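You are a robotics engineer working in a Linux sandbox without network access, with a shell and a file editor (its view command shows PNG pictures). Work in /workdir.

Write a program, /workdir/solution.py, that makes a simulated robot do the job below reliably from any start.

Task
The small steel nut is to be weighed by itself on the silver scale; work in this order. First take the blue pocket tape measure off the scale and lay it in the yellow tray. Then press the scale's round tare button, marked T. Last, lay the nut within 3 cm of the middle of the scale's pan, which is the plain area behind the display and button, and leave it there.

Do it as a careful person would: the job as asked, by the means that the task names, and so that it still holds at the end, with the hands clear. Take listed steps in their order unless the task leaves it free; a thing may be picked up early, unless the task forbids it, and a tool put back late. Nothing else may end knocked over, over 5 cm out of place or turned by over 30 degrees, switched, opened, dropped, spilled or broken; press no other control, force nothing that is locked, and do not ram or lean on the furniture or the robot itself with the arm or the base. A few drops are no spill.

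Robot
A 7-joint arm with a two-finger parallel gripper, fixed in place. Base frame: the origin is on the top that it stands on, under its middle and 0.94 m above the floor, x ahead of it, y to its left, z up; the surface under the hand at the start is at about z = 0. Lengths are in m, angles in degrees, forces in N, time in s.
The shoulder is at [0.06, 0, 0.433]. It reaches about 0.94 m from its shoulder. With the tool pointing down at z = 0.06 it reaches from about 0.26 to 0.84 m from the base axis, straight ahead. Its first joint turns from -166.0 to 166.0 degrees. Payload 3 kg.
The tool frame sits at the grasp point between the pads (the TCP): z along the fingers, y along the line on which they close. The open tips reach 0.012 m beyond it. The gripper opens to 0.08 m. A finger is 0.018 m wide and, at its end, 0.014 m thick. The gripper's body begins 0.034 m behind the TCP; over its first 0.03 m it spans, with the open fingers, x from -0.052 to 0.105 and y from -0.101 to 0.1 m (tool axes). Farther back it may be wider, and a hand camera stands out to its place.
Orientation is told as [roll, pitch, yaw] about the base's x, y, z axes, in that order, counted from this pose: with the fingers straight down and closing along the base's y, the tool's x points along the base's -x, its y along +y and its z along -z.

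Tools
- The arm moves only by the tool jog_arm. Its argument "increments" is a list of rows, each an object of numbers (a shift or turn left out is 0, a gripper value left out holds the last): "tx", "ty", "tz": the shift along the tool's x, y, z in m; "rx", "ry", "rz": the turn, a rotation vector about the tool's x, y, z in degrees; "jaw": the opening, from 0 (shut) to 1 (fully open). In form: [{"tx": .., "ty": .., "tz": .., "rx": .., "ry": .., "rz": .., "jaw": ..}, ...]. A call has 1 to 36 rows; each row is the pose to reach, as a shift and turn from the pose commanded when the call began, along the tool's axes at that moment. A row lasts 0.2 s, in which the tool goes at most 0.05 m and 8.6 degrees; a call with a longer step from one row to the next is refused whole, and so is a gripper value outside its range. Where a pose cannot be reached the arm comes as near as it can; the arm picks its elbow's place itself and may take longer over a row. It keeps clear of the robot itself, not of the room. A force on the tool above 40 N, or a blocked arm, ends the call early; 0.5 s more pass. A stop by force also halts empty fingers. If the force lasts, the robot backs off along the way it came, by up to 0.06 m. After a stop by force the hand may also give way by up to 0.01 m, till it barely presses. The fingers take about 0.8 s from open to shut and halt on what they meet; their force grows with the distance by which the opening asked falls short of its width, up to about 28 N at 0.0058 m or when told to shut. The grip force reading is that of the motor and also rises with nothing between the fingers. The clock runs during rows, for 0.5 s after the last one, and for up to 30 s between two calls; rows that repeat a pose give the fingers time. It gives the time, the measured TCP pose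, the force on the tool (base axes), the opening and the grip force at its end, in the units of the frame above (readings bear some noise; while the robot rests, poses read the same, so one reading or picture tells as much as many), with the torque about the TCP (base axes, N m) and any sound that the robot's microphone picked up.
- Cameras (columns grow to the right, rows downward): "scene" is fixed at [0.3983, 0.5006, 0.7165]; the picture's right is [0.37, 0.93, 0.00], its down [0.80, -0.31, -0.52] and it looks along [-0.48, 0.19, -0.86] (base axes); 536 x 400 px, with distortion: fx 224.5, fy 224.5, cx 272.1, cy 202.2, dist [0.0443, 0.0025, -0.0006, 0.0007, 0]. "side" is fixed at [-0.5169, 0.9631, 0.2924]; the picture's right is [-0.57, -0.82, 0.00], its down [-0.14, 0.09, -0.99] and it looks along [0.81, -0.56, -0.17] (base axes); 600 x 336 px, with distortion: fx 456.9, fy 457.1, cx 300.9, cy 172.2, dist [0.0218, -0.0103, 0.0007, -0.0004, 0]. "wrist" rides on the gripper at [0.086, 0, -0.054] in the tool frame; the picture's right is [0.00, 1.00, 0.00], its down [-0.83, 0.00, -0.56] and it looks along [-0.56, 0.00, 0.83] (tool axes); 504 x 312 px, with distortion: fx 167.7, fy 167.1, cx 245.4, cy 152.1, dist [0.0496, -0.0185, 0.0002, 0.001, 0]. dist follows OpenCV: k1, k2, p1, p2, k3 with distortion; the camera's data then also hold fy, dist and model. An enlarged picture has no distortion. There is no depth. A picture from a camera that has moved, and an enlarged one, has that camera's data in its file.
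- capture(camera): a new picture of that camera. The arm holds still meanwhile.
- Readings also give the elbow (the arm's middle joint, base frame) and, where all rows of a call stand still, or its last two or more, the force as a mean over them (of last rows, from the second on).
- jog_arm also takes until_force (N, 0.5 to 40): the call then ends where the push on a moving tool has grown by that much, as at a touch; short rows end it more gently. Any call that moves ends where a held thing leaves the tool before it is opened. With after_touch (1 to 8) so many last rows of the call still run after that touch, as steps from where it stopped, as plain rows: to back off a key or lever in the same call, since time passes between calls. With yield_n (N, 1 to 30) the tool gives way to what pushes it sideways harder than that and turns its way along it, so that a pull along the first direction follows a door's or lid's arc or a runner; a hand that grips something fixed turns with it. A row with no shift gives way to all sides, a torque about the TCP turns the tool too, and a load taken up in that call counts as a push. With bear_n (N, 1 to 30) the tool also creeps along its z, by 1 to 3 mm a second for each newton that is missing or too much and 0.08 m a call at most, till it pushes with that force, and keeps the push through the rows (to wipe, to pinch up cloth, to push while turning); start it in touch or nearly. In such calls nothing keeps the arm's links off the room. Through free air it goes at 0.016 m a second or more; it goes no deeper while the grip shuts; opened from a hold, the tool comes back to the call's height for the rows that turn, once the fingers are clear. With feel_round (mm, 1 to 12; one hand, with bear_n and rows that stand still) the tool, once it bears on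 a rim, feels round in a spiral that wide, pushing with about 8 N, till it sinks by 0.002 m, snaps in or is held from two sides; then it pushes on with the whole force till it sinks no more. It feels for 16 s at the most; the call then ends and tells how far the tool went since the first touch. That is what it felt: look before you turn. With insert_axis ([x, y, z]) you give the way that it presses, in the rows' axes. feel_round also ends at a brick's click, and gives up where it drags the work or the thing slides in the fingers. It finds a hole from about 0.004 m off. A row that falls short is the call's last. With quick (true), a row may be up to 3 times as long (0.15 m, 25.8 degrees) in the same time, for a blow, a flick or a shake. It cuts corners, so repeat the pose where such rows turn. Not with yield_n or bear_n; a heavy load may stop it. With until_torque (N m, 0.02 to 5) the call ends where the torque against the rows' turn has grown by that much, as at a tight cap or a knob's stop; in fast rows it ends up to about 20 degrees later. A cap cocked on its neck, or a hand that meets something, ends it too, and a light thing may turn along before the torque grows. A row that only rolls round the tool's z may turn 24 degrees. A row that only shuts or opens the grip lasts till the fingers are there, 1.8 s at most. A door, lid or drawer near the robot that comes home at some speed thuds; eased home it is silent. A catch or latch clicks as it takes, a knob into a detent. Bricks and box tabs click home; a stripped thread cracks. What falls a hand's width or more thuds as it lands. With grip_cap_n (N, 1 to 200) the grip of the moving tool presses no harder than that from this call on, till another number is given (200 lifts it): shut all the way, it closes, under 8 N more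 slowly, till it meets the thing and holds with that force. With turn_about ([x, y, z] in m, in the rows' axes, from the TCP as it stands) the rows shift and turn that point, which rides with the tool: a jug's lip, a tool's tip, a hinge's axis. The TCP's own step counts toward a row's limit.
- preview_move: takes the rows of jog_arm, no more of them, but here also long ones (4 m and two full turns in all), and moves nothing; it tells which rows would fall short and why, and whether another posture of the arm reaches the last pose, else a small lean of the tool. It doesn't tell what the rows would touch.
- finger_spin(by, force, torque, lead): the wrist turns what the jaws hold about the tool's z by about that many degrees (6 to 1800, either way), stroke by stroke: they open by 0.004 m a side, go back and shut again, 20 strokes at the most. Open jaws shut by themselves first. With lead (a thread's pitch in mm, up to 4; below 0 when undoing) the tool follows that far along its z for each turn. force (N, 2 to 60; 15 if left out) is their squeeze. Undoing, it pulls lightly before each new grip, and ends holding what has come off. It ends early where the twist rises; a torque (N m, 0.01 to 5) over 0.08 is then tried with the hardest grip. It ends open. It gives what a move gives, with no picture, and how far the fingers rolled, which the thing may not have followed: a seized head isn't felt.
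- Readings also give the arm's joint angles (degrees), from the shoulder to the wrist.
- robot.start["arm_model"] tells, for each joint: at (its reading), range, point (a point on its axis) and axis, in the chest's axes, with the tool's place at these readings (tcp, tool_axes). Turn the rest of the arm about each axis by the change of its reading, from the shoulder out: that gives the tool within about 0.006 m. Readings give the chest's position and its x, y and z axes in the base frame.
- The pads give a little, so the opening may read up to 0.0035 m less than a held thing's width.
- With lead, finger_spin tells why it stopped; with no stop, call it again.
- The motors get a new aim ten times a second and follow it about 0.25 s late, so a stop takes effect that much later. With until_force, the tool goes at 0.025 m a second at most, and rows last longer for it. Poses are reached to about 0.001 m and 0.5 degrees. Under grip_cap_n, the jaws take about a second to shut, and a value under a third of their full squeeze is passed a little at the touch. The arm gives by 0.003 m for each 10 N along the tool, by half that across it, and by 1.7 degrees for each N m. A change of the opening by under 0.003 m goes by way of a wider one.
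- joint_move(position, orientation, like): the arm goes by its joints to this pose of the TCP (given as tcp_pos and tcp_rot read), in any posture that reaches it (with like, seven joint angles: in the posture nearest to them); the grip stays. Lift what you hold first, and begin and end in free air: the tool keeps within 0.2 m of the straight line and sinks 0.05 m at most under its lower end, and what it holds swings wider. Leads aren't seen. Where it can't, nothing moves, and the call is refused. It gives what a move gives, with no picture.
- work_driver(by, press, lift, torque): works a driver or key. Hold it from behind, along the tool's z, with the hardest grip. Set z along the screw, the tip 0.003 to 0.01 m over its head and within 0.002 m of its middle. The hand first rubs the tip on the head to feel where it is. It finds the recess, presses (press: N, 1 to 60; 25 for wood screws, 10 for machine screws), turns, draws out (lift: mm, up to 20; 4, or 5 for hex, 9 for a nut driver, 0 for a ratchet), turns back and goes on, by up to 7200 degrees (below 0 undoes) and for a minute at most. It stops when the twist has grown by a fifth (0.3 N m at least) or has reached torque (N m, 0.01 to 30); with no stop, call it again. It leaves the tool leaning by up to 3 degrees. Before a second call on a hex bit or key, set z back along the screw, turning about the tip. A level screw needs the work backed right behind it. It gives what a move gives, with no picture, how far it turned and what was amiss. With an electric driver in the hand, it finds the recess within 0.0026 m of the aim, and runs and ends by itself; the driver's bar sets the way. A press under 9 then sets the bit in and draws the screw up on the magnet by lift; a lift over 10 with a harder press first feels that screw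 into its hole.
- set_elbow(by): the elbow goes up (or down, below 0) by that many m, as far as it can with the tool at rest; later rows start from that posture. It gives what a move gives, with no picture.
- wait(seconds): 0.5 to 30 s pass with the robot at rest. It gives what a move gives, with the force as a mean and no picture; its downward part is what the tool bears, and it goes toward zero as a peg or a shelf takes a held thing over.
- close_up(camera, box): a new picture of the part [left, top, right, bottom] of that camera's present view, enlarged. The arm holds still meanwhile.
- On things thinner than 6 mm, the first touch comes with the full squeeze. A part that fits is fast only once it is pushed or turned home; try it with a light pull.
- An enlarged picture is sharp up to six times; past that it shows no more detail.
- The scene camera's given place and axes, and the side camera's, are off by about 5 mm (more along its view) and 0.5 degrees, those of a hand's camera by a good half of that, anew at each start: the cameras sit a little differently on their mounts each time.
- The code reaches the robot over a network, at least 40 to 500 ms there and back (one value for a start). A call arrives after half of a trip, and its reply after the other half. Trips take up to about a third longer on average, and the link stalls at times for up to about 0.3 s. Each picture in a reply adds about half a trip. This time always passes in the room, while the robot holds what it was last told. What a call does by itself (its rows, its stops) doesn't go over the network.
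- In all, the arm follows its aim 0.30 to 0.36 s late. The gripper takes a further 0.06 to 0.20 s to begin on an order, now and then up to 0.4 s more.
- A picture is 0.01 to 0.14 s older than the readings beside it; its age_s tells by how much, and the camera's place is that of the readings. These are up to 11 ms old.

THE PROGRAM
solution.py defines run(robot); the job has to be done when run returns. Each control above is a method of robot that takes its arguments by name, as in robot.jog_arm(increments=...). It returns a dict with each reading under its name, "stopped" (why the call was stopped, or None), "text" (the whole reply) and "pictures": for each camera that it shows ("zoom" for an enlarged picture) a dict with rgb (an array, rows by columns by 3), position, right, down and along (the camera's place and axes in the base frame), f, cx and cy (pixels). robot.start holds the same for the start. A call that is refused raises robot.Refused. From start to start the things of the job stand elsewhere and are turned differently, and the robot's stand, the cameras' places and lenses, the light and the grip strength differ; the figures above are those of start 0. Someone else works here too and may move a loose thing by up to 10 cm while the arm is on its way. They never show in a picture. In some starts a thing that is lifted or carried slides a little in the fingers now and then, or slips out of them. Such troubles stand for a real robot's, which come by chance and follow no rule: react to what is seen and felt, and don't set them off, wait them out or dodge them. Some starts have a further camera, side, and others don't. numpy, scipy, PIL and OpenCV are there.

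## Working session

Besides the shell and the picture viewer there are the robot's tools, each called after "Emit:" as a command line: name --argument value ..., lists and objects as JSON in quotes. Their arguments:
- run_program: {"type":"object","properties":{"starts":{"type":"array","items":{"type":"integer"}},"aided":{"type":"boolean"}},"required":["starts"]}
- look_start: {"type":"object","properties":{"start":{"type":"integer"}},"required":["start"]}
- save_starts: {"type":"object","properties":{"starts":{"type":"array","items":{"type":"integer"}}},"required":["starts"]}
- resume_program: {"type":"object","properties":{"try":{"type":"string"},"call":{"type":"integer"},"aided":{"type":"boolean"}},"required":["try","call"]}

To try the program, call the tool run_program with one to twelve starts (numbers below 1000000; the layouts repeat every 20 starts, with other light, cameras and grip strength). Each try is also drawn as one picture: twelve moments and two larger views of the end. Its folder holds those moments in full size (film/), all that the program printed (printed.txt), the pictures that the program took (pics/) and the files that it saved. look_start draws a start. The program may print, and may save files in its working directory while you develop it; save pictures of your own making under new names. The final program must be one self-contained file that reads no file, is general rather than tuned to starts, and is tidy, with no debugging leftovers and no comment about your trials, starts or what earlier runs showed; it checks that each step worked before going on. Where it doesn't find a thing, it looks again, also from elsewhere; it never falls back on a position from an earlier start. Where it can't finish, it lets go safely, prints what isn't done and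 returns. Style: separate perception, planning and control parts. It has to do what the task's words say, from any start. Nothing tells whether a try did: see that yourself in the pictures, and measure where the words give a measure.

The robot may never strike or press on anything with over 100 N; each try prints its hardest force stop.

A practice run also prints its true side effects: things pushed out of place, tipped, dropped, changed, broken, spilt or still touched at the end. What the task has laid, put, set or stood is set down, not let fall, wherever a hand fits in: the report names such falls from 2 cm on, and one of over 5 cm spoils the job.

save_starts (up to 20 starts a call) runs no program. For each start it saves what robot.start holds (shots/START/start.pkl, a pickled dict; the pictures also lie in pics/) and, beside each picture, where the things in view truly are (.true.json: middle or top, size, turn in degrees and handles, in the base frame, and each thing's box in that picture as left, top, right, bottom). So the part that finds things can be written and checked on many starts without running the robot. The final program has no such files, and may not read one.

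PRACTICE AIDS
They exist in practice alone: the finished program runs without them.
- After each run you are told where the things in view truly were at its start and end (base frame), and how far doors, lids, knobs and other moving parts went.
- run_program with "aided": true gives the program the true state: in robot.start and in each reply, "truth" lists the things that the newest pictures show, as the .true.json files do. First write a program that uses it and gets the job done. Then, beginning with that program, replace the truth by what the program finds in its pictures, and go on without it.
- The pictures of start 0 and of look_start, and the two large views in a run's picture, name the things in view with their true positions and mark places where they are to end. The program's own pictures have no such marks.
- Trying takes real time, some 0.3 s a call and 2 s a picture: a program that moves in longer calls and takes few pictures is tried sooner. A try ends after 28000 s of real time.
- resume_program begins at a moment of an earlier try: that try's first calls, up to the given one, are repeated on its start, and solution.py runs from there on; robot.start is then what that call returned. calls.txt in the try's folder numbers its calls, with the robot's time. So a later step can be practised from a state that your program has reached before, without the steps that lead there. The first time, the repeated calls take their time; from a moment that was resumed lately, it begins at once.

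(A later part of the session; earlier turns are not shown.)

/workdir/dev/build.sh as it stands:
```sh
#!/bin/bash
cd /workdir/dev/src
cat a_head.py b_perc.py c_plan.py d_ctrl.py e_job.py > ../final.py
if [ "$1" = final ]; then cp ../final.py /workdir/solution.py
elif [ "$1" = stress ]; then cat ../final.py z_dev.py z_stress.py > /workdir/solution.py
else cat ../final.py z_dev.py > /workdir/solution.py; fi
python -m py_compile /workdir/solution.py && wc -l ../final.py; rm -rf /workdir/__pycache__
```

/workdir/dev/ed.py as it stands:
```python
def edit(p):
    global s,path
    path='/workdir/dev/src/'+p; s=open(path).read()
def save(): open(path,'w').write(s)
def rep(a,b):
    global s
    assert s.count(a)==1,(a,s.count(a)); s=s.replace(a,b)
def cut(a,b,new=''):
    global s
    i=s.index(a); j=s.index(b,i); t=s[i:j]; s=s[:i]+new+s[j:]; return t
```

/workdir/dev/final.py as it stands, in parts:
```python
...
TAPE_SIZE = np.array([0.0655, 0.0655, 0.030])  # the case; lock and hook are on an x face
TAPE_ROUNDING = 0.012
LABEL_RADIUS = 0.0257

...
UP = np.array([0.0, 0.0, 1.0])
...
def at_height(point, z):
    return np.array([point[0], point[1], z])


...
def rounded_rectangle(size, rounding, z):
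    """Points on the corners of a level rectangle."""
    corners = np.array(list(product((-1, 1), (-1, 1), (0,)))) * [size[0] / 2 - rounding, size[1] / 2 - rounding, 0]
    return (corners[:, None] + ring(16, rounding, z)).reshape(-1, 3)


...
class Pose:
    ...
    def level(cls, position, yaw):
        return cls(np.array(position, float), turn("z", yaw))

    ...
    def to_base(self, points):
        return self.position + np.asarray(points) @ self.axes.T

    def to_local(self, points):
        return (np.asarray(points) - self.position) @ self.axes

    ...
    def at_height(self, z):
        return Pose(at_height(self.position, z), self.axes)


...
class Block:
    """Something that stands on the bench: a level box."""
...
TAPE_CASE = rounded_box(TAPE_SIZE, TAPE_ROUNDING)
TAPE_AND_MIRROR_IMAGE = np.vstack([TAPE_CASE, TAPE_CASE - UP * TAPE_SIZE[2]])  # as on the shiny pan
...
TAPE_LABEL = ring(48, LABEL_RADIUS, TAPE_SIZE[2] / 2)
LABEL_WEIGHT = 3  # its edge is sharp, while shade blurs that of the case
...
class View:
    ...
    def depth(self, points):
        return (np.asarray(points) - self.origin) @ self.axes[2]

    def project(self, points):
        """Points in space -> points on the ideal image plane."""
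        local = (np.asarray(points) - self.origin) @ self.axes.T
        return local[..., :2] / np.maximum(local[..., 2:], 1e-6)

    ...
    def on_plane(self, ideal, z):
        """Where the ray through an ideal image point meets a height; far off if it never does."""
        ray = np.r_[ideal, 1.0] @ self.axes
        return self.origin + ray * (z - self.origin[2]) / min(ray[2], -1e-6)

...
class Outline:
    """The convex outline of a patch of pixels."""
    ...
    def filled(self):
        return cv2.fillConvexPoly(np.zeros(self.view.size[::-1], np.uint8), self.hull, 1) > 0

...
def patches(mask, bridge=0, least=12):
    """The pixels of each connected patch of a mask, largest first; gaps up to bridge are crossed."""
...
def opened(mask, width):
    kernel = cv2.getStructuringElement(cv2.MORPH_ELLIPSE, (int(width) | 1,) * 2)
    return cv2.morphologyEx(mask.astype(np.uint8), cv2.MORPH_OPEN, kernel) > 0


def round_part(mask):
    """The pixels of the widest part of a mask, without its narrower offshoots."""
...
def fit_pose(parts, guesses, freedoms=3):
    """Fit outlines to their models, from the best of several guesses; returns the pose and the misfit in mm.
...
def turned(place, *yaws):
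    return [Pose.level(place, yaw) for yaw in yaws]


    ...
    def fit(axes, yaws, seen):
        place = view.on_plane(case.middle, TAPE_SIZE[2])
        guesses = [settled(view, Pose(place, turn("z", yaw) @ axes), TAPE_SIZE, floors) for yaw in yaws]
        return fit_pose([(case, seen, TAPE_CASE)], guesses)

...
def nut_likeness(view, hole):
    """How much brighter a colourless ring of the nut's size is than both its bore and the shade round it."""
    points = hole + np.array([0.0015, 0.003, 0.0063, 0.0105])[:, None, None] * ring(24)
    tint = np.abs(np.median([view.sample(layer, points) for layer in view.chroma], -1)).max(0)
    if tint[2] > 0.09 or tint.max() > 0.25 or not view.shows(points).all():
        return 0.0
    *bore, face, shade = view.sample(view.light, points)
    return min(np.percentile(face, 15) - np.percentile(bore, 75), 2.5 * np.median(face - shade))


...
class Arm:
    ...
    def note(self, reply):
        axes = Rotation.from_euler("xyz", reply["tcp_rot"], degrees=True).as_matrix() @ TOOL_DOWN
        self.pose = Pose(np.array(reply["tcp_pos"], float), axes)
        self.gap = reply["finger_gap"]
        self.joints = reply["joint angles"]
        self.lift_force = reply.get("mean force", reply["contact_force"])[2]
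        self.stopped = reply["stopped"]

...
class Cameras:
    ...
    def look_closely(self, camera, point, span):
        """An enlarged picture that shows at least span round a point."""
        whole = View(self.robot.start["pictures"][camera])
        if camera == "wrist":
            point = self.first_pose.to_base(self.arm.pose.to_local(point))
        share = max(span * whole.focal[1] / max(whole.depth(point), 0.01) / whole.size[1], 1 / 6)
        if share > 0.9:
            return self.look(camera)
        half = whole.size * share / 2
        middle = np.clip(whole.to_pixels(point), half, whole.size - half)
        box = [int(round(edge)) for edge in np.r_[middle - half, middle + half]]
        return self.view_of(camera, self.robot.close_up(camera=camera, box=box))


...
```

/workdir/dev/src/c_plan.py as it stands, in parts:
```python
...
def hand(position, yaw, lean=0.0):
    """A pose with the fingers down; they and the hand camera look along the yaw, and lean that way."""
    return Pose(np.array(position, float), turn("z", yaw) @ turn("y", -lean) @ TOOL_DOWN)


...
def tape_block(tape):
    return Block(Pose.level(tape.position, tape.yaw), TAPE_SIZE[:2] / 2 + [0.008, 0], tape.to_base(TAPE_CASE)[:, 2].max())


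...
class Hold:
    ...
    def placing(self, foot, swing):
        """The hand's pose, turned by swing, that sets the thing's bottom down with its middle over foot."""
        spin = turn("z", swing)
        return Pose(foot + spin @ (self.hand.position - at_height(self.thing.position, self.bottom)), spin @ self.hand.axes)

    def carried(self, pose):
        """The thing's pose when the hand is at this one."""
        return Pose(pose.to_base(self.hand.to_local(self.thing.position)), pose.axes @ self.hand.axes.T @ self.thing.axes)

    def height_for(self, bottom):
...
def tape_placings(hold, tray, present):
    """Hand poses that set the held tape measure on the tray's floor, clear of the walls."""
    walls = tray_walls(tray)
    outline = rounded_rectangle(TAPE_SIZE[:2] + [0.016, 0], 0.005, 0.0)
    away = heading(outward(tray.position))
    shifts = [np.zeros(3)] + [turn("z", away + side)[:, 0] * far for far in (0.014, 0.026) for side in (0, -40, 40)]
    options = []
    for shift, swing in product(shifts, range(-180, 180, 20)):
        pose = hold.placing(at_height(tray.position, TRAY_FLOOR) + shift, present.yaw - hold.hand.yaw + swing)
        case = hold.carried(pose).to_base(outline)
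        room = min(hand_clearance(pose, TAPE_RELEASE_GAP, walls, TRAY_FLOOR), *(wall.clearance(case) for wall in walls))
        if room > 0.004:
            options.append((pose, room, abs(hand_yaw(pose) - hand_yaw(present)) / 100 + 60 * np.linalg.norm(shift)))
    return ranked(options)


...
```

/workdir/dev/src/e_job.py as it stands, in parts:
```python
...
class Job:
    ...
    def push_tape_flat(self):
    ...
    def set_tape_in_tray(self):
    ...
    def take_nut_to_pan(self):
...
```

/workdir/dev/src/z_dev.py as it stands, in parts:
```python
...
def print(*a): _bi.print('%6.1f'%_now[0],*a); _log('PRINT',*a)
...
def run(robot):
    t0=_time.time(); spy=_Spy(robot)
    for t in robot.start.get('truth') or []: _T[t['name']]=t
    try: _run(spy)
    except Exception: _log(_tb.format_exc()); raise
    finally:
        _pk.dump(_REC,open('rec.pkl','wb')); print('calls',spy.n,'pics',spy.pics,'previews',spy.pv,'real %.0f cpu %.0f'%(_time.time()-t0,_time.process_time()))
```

```bash
cd /workdir/dev; sed -i 's/tint\[2\] > 0.09/tint[2] > 0.13/' src/b_perc.py; ./build.sh; awk 'length>120{print FILENAME": "FNR": "length}' final.py; python -m pyflakes final.py 2>&1 | head; python - <<'EOF'
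import ast,re,collections
src=open('/workdir/dev/final.py').read(); t=ast.parse(src)
names=set()
for n in ast.walk(t):
    if isinstance(n,(ast.FunctionDef,ast.ClassDef)): names.add(n.name)
    if isinstance(n,ast.Attribute) and isinstance(n.ctx,ast.Store): names.add(n.attr)
    if isinstance(n,ast.alias): names.add((n.asname or n.name))
for n in t.body:
    if isinstance(n,ast.Assign):
        for x in ast.walk(n.targets[0]):
            if isinstance(x,ast.Name): names.add(x.id)
print('used once:',[n for n in names if len(re.findall(r'\b%s\b'%re.escape(n),src))<2])
print('long funcs:',[(n.name,n.end_lineno-n.lineno+1) for n in ast.walk(t) if isinstance(n,ast.FunctionDef) and n.end_lineno-n.lineno>19])
EOF
sed -n '/^def rough_tapes/,/^def along_lettering/p' src/b_perc.py; sed -n '/^class Job/,$p' src/e_job.py
```

```text
1325 ../final.py
final.py: 620: 122
final.py: 730: 124
final.py: 734: 122
python3.13: No module named pyflakes
used once: ['lift_force', 'run']
long funcs: [('fit_pose', 23), ('measure_tape', 27), ('measure_scale', 23), ('locate', 21)]
def rough_tapes(view):
    """Places that may be the tape measure's, best first: light blue and of its size."""
    found = []
    for pixels in patches(view.tape_blue, bridge=3):
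        outline = Outline(view, pixels)
        place = view.on_plane(outline.middle, SCALE_TOP + TAPE_SIZE[2] / 2)
        if within_reach(place) and outline.cut.mean() < 0.4:
            pose, misfit = fit_pose([(outline, TAPE_CASE)], turned(place, 0, 45))
            if misfit < 12:
                found.append((misfit, pose.position))
    return [place for _, place in sorted(found, key=lambda entry: entry[0])]


def measure_tape(view, near, floors):
    """The pose of the tape measure's case, from its outline and its round label; None if it is not there.

    The label may cut the far corners off the rest of the blue, so ever wider gaps are bridged.
    """
    scale = view.focal[0] / view.depth(near)
    blue = opened(view.tape_blue, 0.001 * scale)
    cases, found = [], []
    for bridge in (0.003, 0.015, 0.035):
        for pixels in patches(blue, round(bridge * scale), least=200)[:2]:
            cases.append(case := Outline(view, pixels))
            label_pixels = round_part(case.filled() & ~view.tape_blue)
            if len(label_pixels) > (LABEL_RADIUS * scale) ** 2 / 2:
                label = Outline(view, label_pixels)
                top = view.on_plane(label.middle, near[2] + TAPE_SIZE[2] / 2)
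                parts = [(case, TAPE_CASE, TAPE_AND_MIRROR_IMAGE)] + LABEL_WEIGHT * [(label, TAPE_LABEL)]
                found.append(fit_pose(parts, turned(top - UP * TAPE_SIZE[2] / 2, 0, 45), freedoms=6))
        pose, misfit = min(found, key=lambda entry: entry[1], default=(None, np.inf))
        if misfit < 0.7:
            break
    if misfit < 1.5:
        pose = along_lettering(view, pose)
        resting = settled(view, Pose.level(pose.position, pose.yaw) if pose.tilt < 7 else pose, TAPE_SIZE, floors)
        aloft = pose.position[2] - resting.position[2]
        if abs(aloft) < TRAY_RIM + 0.008:
            return resting if aloft < 0.008 else pose
    return overturned_tape(view, cases[0], floors) if cases else None


def overturned_tape(view, case, floors):
    """The pose of a tape measure that lies on its label or stands on edge, from its outline alone; or None.

    Light from the tray takes the blue out of the lower part of one that stands.
    """
    def fit(axes, yaws, seen):
        place = view.on_plane(case.middle, TAPE_SIZE[2])
        guesses = [settled(view, Pose(place, turn("z", yaw) @ axes), TAPE_SIZE, floors) for yaw in yaws]
        return fit_pose([(case, seen, TAPE_CASE)], guesses)

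    fits = fit(np.eye(3), (0, 45), TAPE_CASE), fit(turn("x", 90), (0, 45, 90, 135), TAPE_UPPER_HALF)
    pose, misfit = min(fits, key=lambda entry: entry[1])
    return pose if misfit < 1.0 and case.cut.mean() < 0.3 else None


def along_lettering(view, tape):
class Job:
    """The three steps, each repeated till a look shows that it has worked."""

    def __init__(self, robot):
        self.arm = Arm(robot)
        self.scout = Scout(robot, self.arm)
        self.hold = None
        self.tried = []  # the poses worked in since the last grip that held
        self.steps = [("lay the tape measure in the tray", self.tape_into_tray),
                      ("press the tare button", self.press_tare),
                      ("lay the nut on the middle of the pan", self.nut_onto_pan),
                      ("check that the tape measure is still in the tray", self.tape_into_tray)]

    def work(self):
        self.get_ready()
        while self.steps:
            name, step = self.steps[0]
            for _ in range(ATTEMPTS):
                try:
                    if step():
                        break
                except Mishap as mishap:
                    print(f"Trying again to {name}: {mishap}.")
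                    self.let_go()
            else:
                raise GiveUp("too many attempts")
            self.steps.pop(0)

    def get_ready(self):
        """Bring the arm to a lookout over the work, find the things, and calibrate the hand camera."""
        arm, scout = self.arm, self.scout
        if scout.spot(TAPE, "scene"):
            scout.focus = scout.place_of(TAPE)
        arm.unfold(lookout(scout.focus))
        arm.set_gap(JAW_SPAN)
        if not scout.spot(TAPE, "wrist"):
            scout.search(TAPE)
        scout.focus = scout.place_of(TAPE)
        for name in (SCALE, NUT, TRAY):
            if name not in scout.seen:
                scout.search(name)
        with suppress(Mishap):
            scout.calibrate()

    def first_feasible(self, poses, way_to, what):
        for pose in poses:
            if self.arm.can_pass([*way_to(pose), pose]):
                return pose
        raise Mishap(f"there is no way to {what}")

    def approach(self, name, plan, height):
        """Choose a pose to work on a thing in, and stand above it; the thing is checked from that side."""
        arm, scout = self.arm, self.scout
        for _ in range(4):
            before = scout.seen[name]
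            pose = self.first_feasible(untried_first(plan(before), self.tried),
                                       lambda end: route(arm.pose, end.shifted(height * UP)), f"reach the {name}")
            now = scout.locate(name, hand_yaw(pose))
            if apart(now.position, before.position) < 0.005 and abs(wrap(now.yaw - before.yaw, 30)) < 8:
                pose = pose.shifted(at_height(now.position - before.position, 0))
                arm.move([pose.at_height(arm.pose.position[2]), pose.shifted(height * UP)], step=0.015)
                if scout.still_there(name):
                    return pose
                if apart(scout.locate(name, hand_yaw(pose)).position, now.position) < 0.003:
                    arm.move([pose.at_height(arm.pose.position[2]), pose.shifted(height * UP)], step=0.015)
                    return pose
        raise Mishap(f"the {name} keeps moving")

    def grip(self, name, grasp, bottom):
        """Go down to a grasp and shut the fingers; at the nut they feel for what it lies on first."""
        arm, (least, most) = self.arm, GRIPPED_WIDTH[name]
        self.tried.append(grasp)
        if arm.lower(grasp, beyond=0.003 if name == NUT else 0.0, force=3 if name == NUT else 5):
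            if arm.pose.position[2] > grasp.position[2] + 0.004:
                raise Mishap("the fingers met something on the way down")
            arm.move([arm.pose.shifted(0.001 * UP)])
        arm.set_gap(0)
        if not least < arm.gap < most:
            raise Mishap(f"the fingers did not shut on the {name} as they should")
        self.hold, self.tried = Hold(name, arm.pose, self.scout.seen[name], bottom), []

    def check_hold(self):
        """If the held thing is gone, it will be looked for under the hand first."""
        hold = self.hold
        if self.arm.gap < GRIPPED_WIDTH[hold.name][0]:
            self.hold = None
            self.scout.seen[hold.name] = hold.carried(self.arm.pose).at_height(hold.thing.position[2])
            raise Mishap(f"the {hold.name} slipped out of the fingers")

    def carry(self, waypoints):
        try:
            self.arm.move(waypoints, step=CARRY_STEP)
        finally:
            self.check_hold()

    def set_down(self, pose, gap):
        """Lower the held thing till it rests where it should, open the fingers and draw back."""
        touched = self.arm.lower(pose, beyond=0.008, force=3)
        self.check_hold()
        if not touched or self.arm.pose.position[2] > pose.position[2] + 0.016:
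            self.arm.rise(pose.position[2] + 0.03)
            return False
        self.arm.set_gap(max(gap, self.arm.gap + 0.01))
        self.hold = None
        self.arm.rise(TRAVEL_HEIGHT)
        return True

    def let_go(self):
        """Leave the hand empty, open and clear; what it holds is put back where it was taken from."""
        arm = self.arm
        if self.hold:
            with suppress(Mishap):
                self.carry(carry_route(arm.pose, self.hold.hand, max(arm.pose.position[2], self.hold.hand.position[2])))
        if self.hold:
            arm.lower(arm.pose.at_height(self.hold.height_for(0.0)), beyond=0.005, force=3)
        if arm.gap > 0.005:
            arm.set_gap(arm.gap + 0.012)
        self.hold = None
        arm.rise(TRAVEL_HEIGHT)
        arm.set_gap(JAW_SPAN)

    def tape_into_tray(self):
        """Returns True if the tape measure lies in the tray; otherwise takes it there."""
        arm, scout = self.arm, self.scout
        arm.set_gap(JAW_SPAN)
        tape = scout.locate(TAPE)
        scout.glance()
        if lies_in(tape, scout.seen[TRAY]):
            return True
        floor = scout.floor_under(tape.position)
        try:
            grasp = self.approach(TAPE, lambda pose: tape_grasps(pose, floor, scout.blocks(TAPE)), 0.036)
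            self.grip(TAPE, grasp, bottom=scout.seen[TAPE].to_base(TAPE_CASE)[:, 2].min())
        except Mishap:
            if is_propped(tape):
                self.push_tape_flat()
            raise
        scout.glance("scene")
        self.carry_tape_to_rim()
        self.set_tape_in_tray()
        return False

    def push_tape_flat(self):
        arm = self.arm
        self.let_go()
        if is_propped(tape := self.scout.locate(TAPE)):
            start, end = push_off_prop(tape, self.scout.blocks(TAPE))
            arm.set_gap(0)
            arm.move([*route(arm.pose, start)[:-1], start.shifted(0.03 * UP)])
            if not arm.lower(start, beyond=0.0, force=3):
                arm.follow(straight_path(start, end, 0.004), until_force=5)

    def way_into_tray(self):
        """The pose that sets the held tape measure down in the tray, and waypoints to above that."""
        start, height = self.arm.pose, self.hold.height_for(TRAY_RIM + 0.01)
        placing = self.first_feasible(tape_placings(self.hold, self.scout.seen[TRAY], start),
                                      lambda end: carry_route(start, end, height), "reach into the tray")
        return placing, carry_route(start, placing, height)

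    def carry_tape_to_rim(self):
        """Carry the tape measure up to the tray, and allow for how far it has slid down in the fingers by then."""
        def sag():
            return measure_sag(self.scout.cameras.look("wrist"), self.hold.carried(self.arm.pose))

        _, way = self.way_into_tray()
        if outside := short_of_tray(path_through(self.arm.pose, way, CARRY_STEP), self.scout.seen[TRAY]):
            before = sag()
            self.carry(outside)
            after = sag()
            if None not in (before, after) and after - before > 0.003:
                self.hold = self.hold.sagged(after - before)

    def set_tape_in_tray(self):
        scout = self.scout
        for _ in range(6):
            tray = scout.seen[TRAY]
            placing, way = self.way_into_tray()
            self.carry(way)
            if not (now := measure_tray(scout.cameras.look("wrist"), tray)):
                scout.glance("scene")
                continue
            scout.seen[TRAY] = now
            if apart(now.position, tray.position) < 0.003 and abs(wrap(now.yaw - tray.yaw, 90)) < 3:
                scout.seen[TAPE] = self.hold.carried(placing)
                if self.set_down(placing, TAPE_RELEASE_GAP):
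                    return
        raise Mishap("the tape measure could not be set down in the tray")

    def display_shows_zero(self):
        scale = self.scout.locate(SCALE)
        return display_glyphs(self.scout.cameras.look_closely("wrist", scale.position, 0.07), scale) == 2

    def press_tare(self):
        """Returns True once the button has clicked and the display shows zero."""
        arm, scout = self.arm, self.scout
        scout.locate(SCALE)
        touch = self.approach(SCALE, button_touches, 0.03)
        arm.set_gap(0)
        arm.move([touch.shifted(0.01 * UP), touch.shifted(0.002 * UP)], step=0.004)
        if not arm.press(force=4):
            raise Mishap("the button did not click")
        self.let_go()
        return self.display_shows_zero()

    def nut_onto_pan(self):
        """Returns True if the nut lies on the middle of the pan; otherwise takes it there."""
        arm, scout = self.arm, self.scout
        arm.set_gap(JAW_SPAN)
        nut = scout.locate(NUT)
        floor = scout.floor_under(nut.position)
        if floor == SCALE_TOP and apart(nut.position, scout.locate(SCALE).to_base(PAN_MIDDLE)) < 0.02:
            return True
        grasp = self.approach(NUT, lambda pose: nut_grasps(pose, floor, scout.blocks()), 0.025)
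        arm.set_gap(NUT_GAP)
        self.grip(NUT, grasp, bottom=floor)
        if apart((clear := drawn_clear(self.hold, scout.blocks())).position, arm.pose.position) > 0.001:
            self.carry([clear])
        self.take_nut_to_pan()
        return False

    def take_nut_to_pan(self):
        arm, scout = self.arm, self.scout
        for _ in range(4):
            scale = scout.seen[SCALE]
            highest = highest_between(arm.pose.position, scale.to_base(PAN_MIDDLE), scout.blocks())
            height = self.hold.height_for(highest + 0.011)
            placing = self.first_feasible(nut_placings(self.hold, scale),
                                          lambda end: carry_route(arm.pose, end, height), "reach the pan")
            self.carry(carry_route(arm.pose, placing, height))
            scout.glance()
            if scout.seen[SCALE] is scale:
                scout.seen[NUT] = self.hold.carried(placing)
                if self.set_down(placing, NUT_GAP):
                    return
        raise Mishap("the nut could not be set down on the pan")


def run(robot):
    job = Job(robot)
    try:
        job.work()
        print("Done: the tape measure is in the tray, the scale is tared, and the nut lies on its pan.")
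    except (GiveUp, Mishap, robot.Refused) as reason:
        print(f"Stopped: {reason}. Not done: {'; '.join(name for name, _ in job.steps)}.")
    with suppress(robot.Refused):
        job.let_go()
        job.arm.rise(0.2)
```

```bash
cd /workdir/dev; cat > e36.py <<'EOF'
exec(open('ed.py').read())
edit('b_perc.py')
cut("def measure_tape(","    if misfit < 1.5:\n        pose = along",'''def case_outlines(view, near):
    """Outlines that may be the tape measure's; its label may cut corners off, so ever wider gaps are bridged."""
    blue = opened(view.tape_blue, view.pixels_for(0.001, near))
    return [Outline(view, pixels) for bridge in (0.003, 0.015, 0.035)
            for pixels in patches(blue, round(view.pixels_for(bridge, near)), least=200)[:2]]


def fit_with_label(view, case, near):
    """The pose that fits the case's outline and the round label within it, and the misfit in mm."""
    pixels = round_part(case.filled() & ~view.tape_blue)
    if len(pixels) < view.pixels_for(LABEL_RADIUS, near) ** 2 / 2:
        return None, np.inf
    label = Outline(view, pixels)
    top = view.on_plane(label.middle, near[2] + TAPE_SIZE[2] / 2)
    parts = [(case, TAPE_CASE, TAPE_AND_MIRROR_IMAGE)] + LABEL_WEIGHT * [(label, TAPE_LABEL)]
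    return fit_pose(parts, turned(top - UP * TAPE_SIZE[2] / 2, 0, 45), freedoms=6)


def measure_tape(view, near, floors):
    """The pose of the tape measure's case, x along its plain sides; None if it is not there."""
    cases = case_outlines(view, near)
    pose, misfit = None, np.inf
    for case in cases:
        if misfit > 0.7:
            pose, misfit = min((pose, misfit), fit_with_label(view, case, near), key=lambda fit: fit[1])
''')
rep('''    def project(self, points):''','''    def pixels_for(self, length, point):
        """How many pixels a length spans at a point."""
        return length * self.focal[1] / max(self.depth(point), 0.01)

    def project(self, points):''')
save()
edit('d_ctrl.py')
rep('''        self.lift_force = reply.get("mean force", reply["contact_force"])[2]\n''','')
rep("share = max(span * whole.focal[1] / max(whole.depth(point), 0.01) / whole.size[1], 1 / 6)","share = max(whole.pixels_for(span, point) / whole.size[1], 1 / 6)")
save()
edit('c_plan.py')
rep('''    return Block(Pose.level(tape.position, tape.yaw), TAPE_SIZE[:2] / 2 + [0.008, 0], tape.to_base(TAPE_CASE)[:, 2].max())
''','''    return Block(Pose.level(tape.position, tape.yaw), TAPE_WITH_HOOK / 2, tape.to_base(TAPE_CASE)[:, 2].max())
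''')
rep("rounded_rectangle(TAPE_SIZE[:2] + [0.016, 0], 0.005, 0.0)","rounded_rectangle(TAPE_WITH_HOOK, 0.005, 0.0)")
rep('''        return Pose(foot + spin @ (self.hand.position - at_height(self.thing.position, self.bottom)), spin @ self.hand.axes)
''','''        offset = self.hand.position - at_height(self.thing.position, self.bottom)
        return Pose(foot + spin @ offset, spin @ self.hand.axes)
''')
rep('''        return Pose(pose.to_base(self.hand.to_local(self.thing.position)), pose.axes @ self.hand.axes.T @ self.thing.axes)
''','''        axes = pose.axes @ self.hand.axes.T @ self.thing.axes
        return Pose(pose.to_base(self.hand.to_local(self.thing.position)), axes)
''')
save()
edit('a_head.py')
rep('''TAPE_ROUNDING = 0.012
''','''TAPE_WITH_HOOK = np.array([0.0815, 0.0655])  # the room it needs, whichever x face that is
TAPE_ROUNDING = 0.012
''')
save()
edit('e_job.py')
rep('''    except (GiveUp, Mishap, robot.Refused) as reason:
''','''    except Exception as reason:  # whatever it is, the hand has to end empty and clear
''')
rep('''    def push_tape_flat(self):
''','''    def push_tape_flat(self):
        """Push a propped-up tape measure that the fingers could not take, so that it comes to lie flat."""
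''')
rep('''    def set_tape_in_tray(self):
''','''    def set_tape_in_tray(self):
        """Set the held tape measure down, once a look from above shows the tray where it was."""
''')
rep('''    def take_nut_to_pan(self):
''','''    def take_nut_to_pan(self):
        """Carry the held nut low over the scale, and set it down if the scale is still where it was."""
''')
save()
edit('z_dev.py')
rep("_tb.format_exc()); raise","_tb.format_exc()); raise") 
save()
EOF
python e36.py; ./build.sh; awk 'length>120{print FILENAME": "FNR": "length}' final.py; timeout 550 python t13.py 025 | cut -c1-200
```

```text
1339 ../final.py
scenefar 11 [[2.3, 3.9, 1.0, 1.1, 0.3], [9.3, 6.5, 1.0, 1.6, 0.5], [17.2, 7.5, 1.0, 2.3, 0.7]]
wristfar 24 [[5.5, 5.3, 1.0, 0.3, 0.2], [7.2, 7.0, 1.0, 0.9, 0.5], [7.8, 7.2, 1.0, 1.1, 0.8]]
wrist 92 [[3.7, 3.5, 1.0, 0.7, 0.3], [6.6, 6.3, 1.0, 3.0, 0.4], [7.4, 7.1, 1.0, 3.7, 0.7]]
wristlow 13 [[4.1, 4.0, 1.0, 1.0, 0.2], [6.0, 7.0, 1.0, 1.8, 0.4], [8.3, 7.5, 1.0, 2.1, 0.6]]
```

```bash
cd /workdir/dev; ./build.sh final; grep -n "DBG\|pickle\|open(\|truth" /workdir/solution.py; md5sum /workdir/solution.py; cp /workdir/solution.py /workdir/dev/final_v1.py
```

```text
1339 ../final.py
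7c57d73cb6a865943c7de78226f953a6  /workdir/solution.py
```

Emit:
run_program --starts '[1012,1013,1014,1015,1016,1017,1018,1019,1000,1001]'

```text
start 1012: the program ran to its end; ended at 122 s after 88 calls; force stops 0; side effects: none; picture: runs/026_start1012/film.png
truly, at the start (base frame, m): pocket tape measure middle [0.406, 0.608, 0.034], turned -135.0 degrees; yellow to test tray top [0.073, 0.349, 0.002], turned 161.0 degrees; parts scale tare button middle [0.296, 0.644, 0.019], slid to -0.0 (shut 0.0, open 0.002); nut middle [0.233, 0.587, 0.004], turned -135.0 degrees; parts scale pan top [0.409, 0.61, 0.018], turned -135.0 degrees; work glove middle [0.414, 0.395, 0.011]; paper towel roll middle [0.445, 0.169, 0.105], turned -135.0 degrees; yellow tray middle [0.073, 0.349, 0.018], turned 161.0 degrees; parts scale middle [0.396, 0.622, 0.009], turned -135.0 degrees; laptop lead middle [0.628, 0.286, 0.005]; pull-out desk tray middle [0.397, 0.537, -0.099], slid to 0.0 (shut 0.0, open 0.25); long cardboard box middle [0.612, 0.103, 0.068], turned -143.0 degrees; laptop power supply middle [0.325, -0.014, 0.014], turned -135.0 degrees
truly, at the end (base frame, m): pocket tape measure middle [0.066, 0.345, 0.02], turned -135.0 degrees; yellow to test tray top [0.073, 0.349, 0.002], turned 160.0 degrees; parts scale tare button middle [0.296, 0.644, 0.019], slid to -0.0 (shut 0.0, open 0.002); nut middle [0.409, 0.611, 0.022], turned -120.0 degrees; parts scale pan top [0.409, 0.61, 0.018], turned -135.0 degrees; yellow tray middle [0.073, 0.349, 0.018], turned 160.0 degrees; work glove middle [0.414, 0.395, 0.011]; paper towel roll middle [0.445, 0.169, 0.105], turned -135.0 degrees
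truly, parts that move: parts scale tare button slides from 0 (shut) to 2 (open) mm: -0 at the start, -0 to 2 on the way, -0 at the end; pull-out desk tray slides from 0 (shut) to 250 (open) mm: 0 at the start, 0 to 0 on the way, 0 at the end; laptop lid turns from 0 (shut) to 125 (open) degrees: 96 at the start, 96 to 96 on the way, 96 at the end
Done: the tape measure is in the tray, the scale is tared, and the nut lies on its pan.

start 1013: the program ran to its end; ended at 144 s after 99 calls; force stops 0; side effects: none; picture: runs/026_start1013/film.png
truly, at the start (base frame, m): pocket tape measure middle [0.37, 0.643, 0.034], turned -135.0 degrees; yellow to test tray top [0.014, 0.354, 0.002], turned 0.0 degrees; parts scale tare button middle [0.261, 0.68, 0.019], slid to -0.0 (shut 0.0, open 0.002); nut middle [0.198, 0.622, 0.004], turned -135.0 degrees; parts scale pan top [0.373, 0.645, 0.018], turned -135.0 degrees; yellow tray middle [0.014, 0.354, 0.018], turned 0.0 degrees; work glove middle [0.378, 0.43, 0.011]; paper towel roll middle [0.41, 0.204, 0.105], turned -135.0 degrees; parts scale middle [0.36, 0.658, 0.009], turned -135.0 degrees
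truly, at the end (base frame, m): pocket tape measure middle [0.008, 0.352, 0.02], turned -135.0 degrees; yellow to test tray top [0.014, 0.354, 0.002], turned 0.0 degrees; parts scale tare button middle [0.261, 0.68, 0.019], slid to -0.0 (shut 0.0, open 0.002); nut middle [0.373, 0.645, 0.022], turned -177.0 degrees; parts scale pan top [0.373, 0.645, 0.018], turned -135.0 degrees; yellow tray middle [0.014, 0.354, 0.018], turned 0.0 degrees; work glove middle [0.378, 0.43, 0.011]; paper towel roll middle [0.41, 0.204, 0.105], turned -135.0 degrees
truly, parts that move: parts scale tare button slides from 0 (shut) to 2 (open) mm: -0 at the start, -0 to 2 on the way, -0 at the end; laptop lid turns from 0 (shut) to 125 (open) degrees: 96 at the start, 96 to 96 on the way, 96 at the end
Done: the tape measure is in the tray, the scale is tared, and the nut lies on its pan.

start 1014: the program ran to its end; ended at 164 s after 102 calls; force stops 0; side effects: none; picture: runs/026_start1014/film.png
truly, at the start (base frame, m): pocket tape measure middle [0.667, 0.193, 0.034], turned 180.0 degrees; yellow to test tray top [0.179, 0.277, 0.002], turned -73.0 degrees; parts scale tare button middle [0.615, 0.296, 0.019], slid to -0.0 (shut 0.0, open 0.002); nut middle [0.53, 0.3, 0.004], turned 180.0 degrees; parts scale pan top [0.67, 0.192, 0.018], turned 180.0 degrees; work glove middle [0.522, 0.036, 0.011]; paper towel roll middle [0.384, -0.146, 0.105], turned 180.0 degrees; parts scale middle [0.67, 0.21, 0.009], turned 180.0 degrees; laptop lead middle [0.596, -0.192, 0.005]; laptop lid middle [0.913, 0.059, 0.159], turned to 96.0 degrees (shut 0.0, open 125.0); long cardboard box middle [0.455, -0.31, 0.068], turned 172.0 degrees
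truly, at the end (base frame, m): pocket tape measure middle [0.173, 0.28, 0.02], turned -180.0 degrees; yellow to test tray top [0.179, 0.277, 0.002], turned -73.0 degrees; parts scale tare button middle [0.615, 0.296, 0.019], slid to -0.0 (shut 0.0, open 0.002); nut middle [0.666, 0.192, 0.022], turned 138.0 degrees; parts scale pan top [0.67, 0.192, 0.018], turned 180.0 degrees; yellow tray middle [0.179, 0.277, 0.018], turned -73.0 degrees
truly, parts that move: parts scale tare button slides from 0 (shut) to 2 (open) mm: -0 at the start, -0 to 2 on the way, -0 at the end; laptop lid turns from 0 (shut) to 125 (open) degrees: 96 at the start, 96 to 96 on the way, 96 at the end
Done: the tape measure is in the tray, the scale is tared, and the nut lies on its pan.

start 1015: the program ran to its end; ended at 154 s after 102 calls; force stops 0; side effects: none; picture: runs/026_start1015/film.png
truly, at the start (base frame, m): pocket tape measure middle [0.37, 0.573, 0.034], turned -135.0 degrees; yellow to test tray top [0.081, 0.465, 0.002], turned -63.0 degrees; parts scale tare button middle [0.261, 0.609, 0.019], slid to -0.0 (shut 0.0, open 0.002); nut middle [0.198, 0.552, 0.004], turned -135.0 degrees; parts scale pan top [0.373, 0.574, 0.018], turned -135.0 degrees; yellow tray middle [0.081, 0.465, 0.018], turned -63.0 degrees
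truly, at the end (base frame, m): pocket tape measure middle [0.066, 0.456, 0.02], turned -134.0 degrees; yellow to test tray top [0.081, 0.465, 0.002], turned -63.0 degrees; parts scale tare button middle [0.261, 0.609, 0.019], slid to -0.0 (shut 0.0, open 0.002); nut middle [0.372, 0.572, 0.022], turned -179.0 degrees; parts scale pan top [0.373, 0.574, 0.018], turned -135.0 degrees; yellow tray middle [0.081, 0.465, 0.018], turned -63.0 degrees; parts scale middle [0.36, 0.587, 0.009], turned -135.0 degrees; work glove middle [0.378, 0.359, 0.011]
truly, parts that move: parts scale tare button slides from 0 (shut) to 2 (open) mm: -0 at the start, -0 to 2 on the way, -0 at the end; laptop lid turns from 0 (shut) to 125 (open) degrees: 96 at the start, 96 to 96 on the way, 96 at the end
Done: the tape measure is in the tray, the scale is tared, and the nut lies on its pan.

start 1016: the program ran to its end; ended at 141 s after 93 calls; force stops 0; side effects: none; picture: runs/026_start1016/film.png
truly, at the start (base frame, m): pocket tape measure middle [0.37, 0.643, 0.034], turned -135.0 degrees; yellow to test tray top [0.012, 0.38, 0.002], turned 36.0 degrees; parts scale tare button middle [0.261, 0.68, 0.019], slid to -0.0 (shut 0.0, open 0.002); nut middle [0.198, 0.622, 0.004], turned -135.0 degrees; parts scale pan top [0.373, 0.645, 0.018], turned -135.0 degrees; yellow tray middle [0.012, 0.38, 0.018], turned 36.0 degrees; work glove middle [0.378, 0.43, 0.011]; paper towel roll middle [0.41, 0.204, 0.105], turned -135.0 degrees; parts scale middle [0.36, 0.658, 0.009], turned -135.0 degrees
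truly, at the end (base frame, m): pocket tape measure middle [0.004, 0.375, 0.02], turned -135.0 degrees; yellow to test tray top [0.012, 0.38, 0.002], turned 36.0 degrees; parts scale tare button middle [0.261, 0.68, 0.019], slid to -0.0 (shut 0.0, open 0.002); nut middle [0.374, 0.645, 0.022], turned -176.0 degrees; parts scale pan top [0.373, 0.645, 0.018], turned -135.0 degrees; yellow tray middle [0.012, 0.38, 0.018], turned 36.0 degrees; work glove middle [0.378, 0.43, 0.011]; paper towel roll middle [0.41, 0.204, 0.105], turned -135.0 degrees
truly, parts that move: parts scale tare button slides from 0 (shut) to 2 (open) mm: -0 at the start, -0 to 2 on the way, -0 at the end; laptop lid turns from 0 (shut) to 125 (open) degrees: 96 at the start, 96 to 96 on the way, 96 at the end
Done: the tape measure is in the tray, the scale is tared, and the nut lies on its pan.

start 1017: the program ran to its end; ended at 142 s after 94 calls; force stops 0; side effects: none; picture: runs/026_start1017/film.png
truly, at the start (base frame, m): pocket tape measure middle [0.37, 0.643, 0.034], turned -135.0 degrees; yellow to test tray top [0.13, 0.338, 0.002], turned 55.0 degrees; parts scale tare button middle [0.261, 0.68, 0.019], slid to -0.0 (shut 0.0, open 0.002); nut middle [0.198, 0.622, 0.004], turned -135.0 degrees; parts scale pan top [0.373, 0.645, 0.018], turned -135.0 degrees; paper towel roll middle [0.41, 0.204, 0.105], turned -135.0 degrees; work glove middle [0.378, 0.43, 0.011]; laptop lead middle [0.593, 0.322, 0.005]; long cardboard box middle [0.576, 0.138, 0.068], turned -143.0 degrees; yellow tray middle [0.13, 0.338, 0.018], turned 55.0 degrees; parts scale middle [0.36, 0.658, 0.009], turned -135.0 degrees
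truly, at the end (base frame, m): pocket tape measure middle [0.127, 0.337, 0.02], turned -135.0 degrees; yellow to test tray top [0.13, 0.338, 0.002], turned 55.0 degrees; parts scale tare button middle [0.261, 0.68, 0.019], slid to -0.0 (shut 0.0, open 0.002); nut middle [0.372, 0.647, 0.022], turned -177.0 degrees; parts scale pan top [0.373, 0.645, 0.018], turned -135.0 degrees; yellow tray middle [0.13, 0.338, 0.018], turned 55.0 degrees; work glove middle [0.378, 0.43, 0.011]; paper towel roll middle [0.41, 0.204, 0.105], turned -135.0 degrees; laptop power supply middle [0.29, 0.021, 0.014], turned -135.0 degrees; parts scale middle [0.36, 0.658, 0.009], turned -135.0 degrees
truly, parts that move: parts scale tare button slides from 0 (shut) to 2 (open) mm: -0 at the start, -0 to 2 on the way, -0 at the end; laptop lid turns from 0 (shut) to 125 (open) degrees: 96 at the start, 96 to 96 on the way, 96 at the end
Done: the tape measure is in the tray, the scale is tared, and the nut lies on its pan.

start 1018: the program ran to its end; ended at 133 s after 95 calls; force stops 0; side effects: none; picture: runs/026_start1018/film.png
truly, at the start (base frame, m): pocket tape measure middle [0.37, 0.714, 0.034], turned -135.0 degrees; yellow to test tray top [0.076, 0.572, 0.002], turned 99.0 degrees; parts scale tare button middle [0.261, 0.75, 0.019], slid to -0.0 (shut 0.0, open 0.002); nut middle [0.198, 0.693, 0.004], turned -135.0 degrees; parts scale pan top [0.373, 0.716, 0.018], turned -135.0 degrees; yellow tray middle [0.076, 0.572, 0.018], turned 99.0 degrees
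truly, at the end (base frame, m): pocket tape measure middle [0.071, 0.568, 0.02], turned -135.0 degrees; yellow to test tray top [0.076, 0.572, 0.002], turned 99.0 degrees; parts scale tare button middle [0.261, 0.75, 0.019], slid to -0.0 (shut 0.0, open 0.002); nut middle [0.37, 0.712, 0.022], turned -174.0 degrees; parts scale pan top [0.373, 0.716, 0.018], turned -135.0 degrees; yellow tray middle [0.076, 0.572, 0.018], turned 99.0 degrees; work glove middle [0.378, 0.501, 0.011]; parts scale middle [0.36, 0.729, 0.009], turned -135.0 degrees
truly, parts that move: parts scale tare button slides from 0 (shut) to 2 (open) mm: -0 at the start, -0 to 2 on the way, -0 at the end; laptop lid turns from 0 (shut) to 125 (open) degrees: 96 at the start, 96 to 96 on the way, 96 at the end
Done: the tape measure is in the tray, the scale is tared, and the nut lies on its pan.

start 1019: the program ran to its end; ended at 137 s after 98 calls; force stops 0; side effects: none; picture: runs/026_start1019/film.png
truly, at the start (base frame, m): pocket tape measure middle [0.717, 0.193, 0.034], turned 180.0 degrees; yellow to test tray top [0.318, 0.289, 0.002], turned 11.0 degrees; parts scale tare button middle [0.665, 0.296, 0.019], slid to -0.0 (shut 0.0, open 0.002); nut middle [0.58, 0.3, 0.004], turned 180.0 degrees; parts scale pan top [0.72, 0.192, 0.018], turned 180.0 degrees; work glove middle [0.572, 0.036, 0.011]; paper towel roll middle [0.434, -0.146, 0.105], turned 180.0 degrees; yellow tray middle [0.318, 0.289, 0.018], turned 11.0 degrees; parts scale middle [0.72, 0.21, 0.009], turned 180.0 degrees; laptop lead middle [0.646, -0.192, 0.005]
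truly, at the end (base frame, m): pocket tape measure middle [0.31, 0.287, 0.02], turned -180.0 degrees; yellow to test tray top [0.318, 0.289, 0.002], turned 11.0 degrees; parts scale tare button middle [0.665, 0.296, 0.019], slid to -0.0 (shut 0.0, open 0.002); nut middle [0.72, 0.189, 0.022], turned -164.0 degrees; parts scale pan top [0.72, 0.192, 0.018], turned 180.0 degrees; yellow tray middle [0.318, 0.289, 0.018], turned 11.0 degrees; work glove middle [0.572, 0.036, 0.011]
truly, parts that move: parts scale tare button slides from 0 (shut) to 2 (open) mm: -0 at the start, -0 to 2 on the way, -0 at the end; laptop lid turns from 0 (shut) to 125 (open) degrees: 96 at the start, 96 to 96 on the way, 96 at the end
Done: the tape measure is in the tray, the scale is tared, and the nut lies on its pan.

start 1000: the program ran to its end; ended at 160 s after 94 calls; force stops 0; side effects: none; picture: runs/026_start1000/film.png
truly, at the start (base frame, m): pocket tape measure middle [0.335, 0.679, 0.034], turned -135.0 degrees; yellow to test tray top [0.045, 0.46, 0.002], turned -53.0 degrees; parts scale tare button middle [0.225, 0.715, 0.019], slid to -0.0 (shut 0.0, open 0.002); nut middle [0.163, 0.658, 0.004], turned -135.0 degrees; parts scale pan top [0.338, 0.68, 0.018], turned -135.0 degrees; paper towel roll middle [0.375, 0.239, 0.105], turned -135.0 degrees; work glove middle [0.343, 0.465, 0.011]; yellow tray middle [0.045, 0.46, 0.018], turned -53.0 degrees; laptop lead middle [0.558, 0.357, 0.005]; parts scale middle [0.325, 0.693, 0.009], turned -135.0 degrees; long cardboard box middle [0.541, 0.173, 0.068], turned -143.0 degrees; laptop power supply middle [0.255, 0.057, 0.014], turned -135.0 degrees
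truly, at the end (base frame, m): pocket tape measure middle [0.038, 0.457, 0.02], turned -135.0 degrees; yellow to test tray top [0.045, 0.46, 0.002], turned -54.0 degrees; parts scale tare button middle [0.225, 0.715, 0.019], slid to -0.0 (shut 0.0, open 0.002); nut middle [0.339, 0.682, 0.022], turned -172.0 degrees; parts scale pan top [0.338, 0.68, 0.018], turned -135.0 degrees; yellow tray middle [0.045, 0.46, 0.018], turned -54.0 degrees; work glove middle [0.343, 0.465, 0.011]; paper towel roll middle [0.375, 0.239, 0.105], turned -135.0 degrees; parts scale middle [0.325, 0.693, 0.009], turned -135.0 degrees
truly, parts that move: parts scale tare button slides from 0 (shut) to 2 (open) mm: -0 at the start, -0 to 2 on the way, -0 at the end; laptop lid turns from 0 (shut) to 125 (open) degrees: 96 at the start, 96 to 96 on the way, 96 at the end
Done: the tape measure is in the tray, the scale is tared, and the nut lies on its pan.

start 1001: the program ran to its end; ended at 177 s after 105 calls; force stops 0; side effects: none; picture: runs/026_start1001/film.png
truly, at the start (base frame, m): pocket tape measure middle [0.441, 0.643, 0.034], turned -135.0 degrees; yellow to test tray top [0.189, 0.259, 0.002], turned -171.0 degrees; parts scale tare button middle [0.331, 0.68, 0.019], slid to -0.0 (shut 0.0, open 0.002); nut middle [0.269, 0.622, 0.004], turned -135.0 degrees; parts scale pan top [0.444, 0.645, 0.018], turned -135.0 degrees; paper towel roll middle [0.481, 0.204, 0.105], turned -135.0 degrees; work glove middle [0.449, 0.43, 0.011]; yellow tray middle [0.189, 0.259, 0.018], turned -171.0 degrees; long cardboard box middle [0.647, 0.138, 0.068], turned -143.0 degrees; laptop power supply middle [0.361, 0.021, 0.014], turned -135.0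 degrees; laptop lead middle [0.664, 0.322, 0.005]
truly, at the end (base frame, m): pocket tape measure middle [0.187, 0.258, 0.02], turned -95.0 degrees; yellow to test tray top [0.189, 0.258, 0.002], turned -171.0 degrees; parts scale tare button middle [0.331, 0.68, 0.019], slid to -0.0 (shut 0.0, open 0.002); nut middle [0.441, 0.643, 0.022], turned -121.0 degrees; parts scale pan top [0.444, 0.645, 0.018], turned -135.0 degrees; yellow tray middle [0.189, 0.258, 0.018], turned -171.0 degrees; paper towel roll middle [0.481, 0.204, 0.105], turned -135.0 degrees; laptop power supply middle [0.361, 0.021, 0.014], turned -135.0 degrees; work glove middle [0.449, 0.43, 0.011]
truly, parts that move: parts scale tare button slides from 0 (shut) to 2 (open) mm: -0 at the start, -0 to 2 on the way, -0 at the end; pull-out desk tray slides from 0 (shut) to 250 (open) mm: 0 at the start, 0 to 0 on the way, 0 at the end; laptop lid turns from 0 (shut) to 125 (open) degrees: 96 at the start, 96 to 96 on the way, 96 at the end
Done: the tape measure is in the tray, the scale is tared, and the nut lies on its pan.
```

```bash
cd /workdir && md5sum solution.py dev/final_v1.py && wc -l solution.py && ls runs | tail -15 && ls runs/026_start1014
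```

```text
7c57d73cb6a865943c7de78226f953a6  solution.py
7c57d73cb6a865943c7de78226f953a6  dev/final_v1.py
1339 solution.py
025_start307
025_start308
025_start309
025_start310
025_start311
026_start1000
026_start1001
026_start1012
026_start1013
026_start1014
026_start1015
026_start1016
026_start1017
026_start1018
026_start1019
calls.txt
film
film.png
pics
printed.txt
solution.py
```

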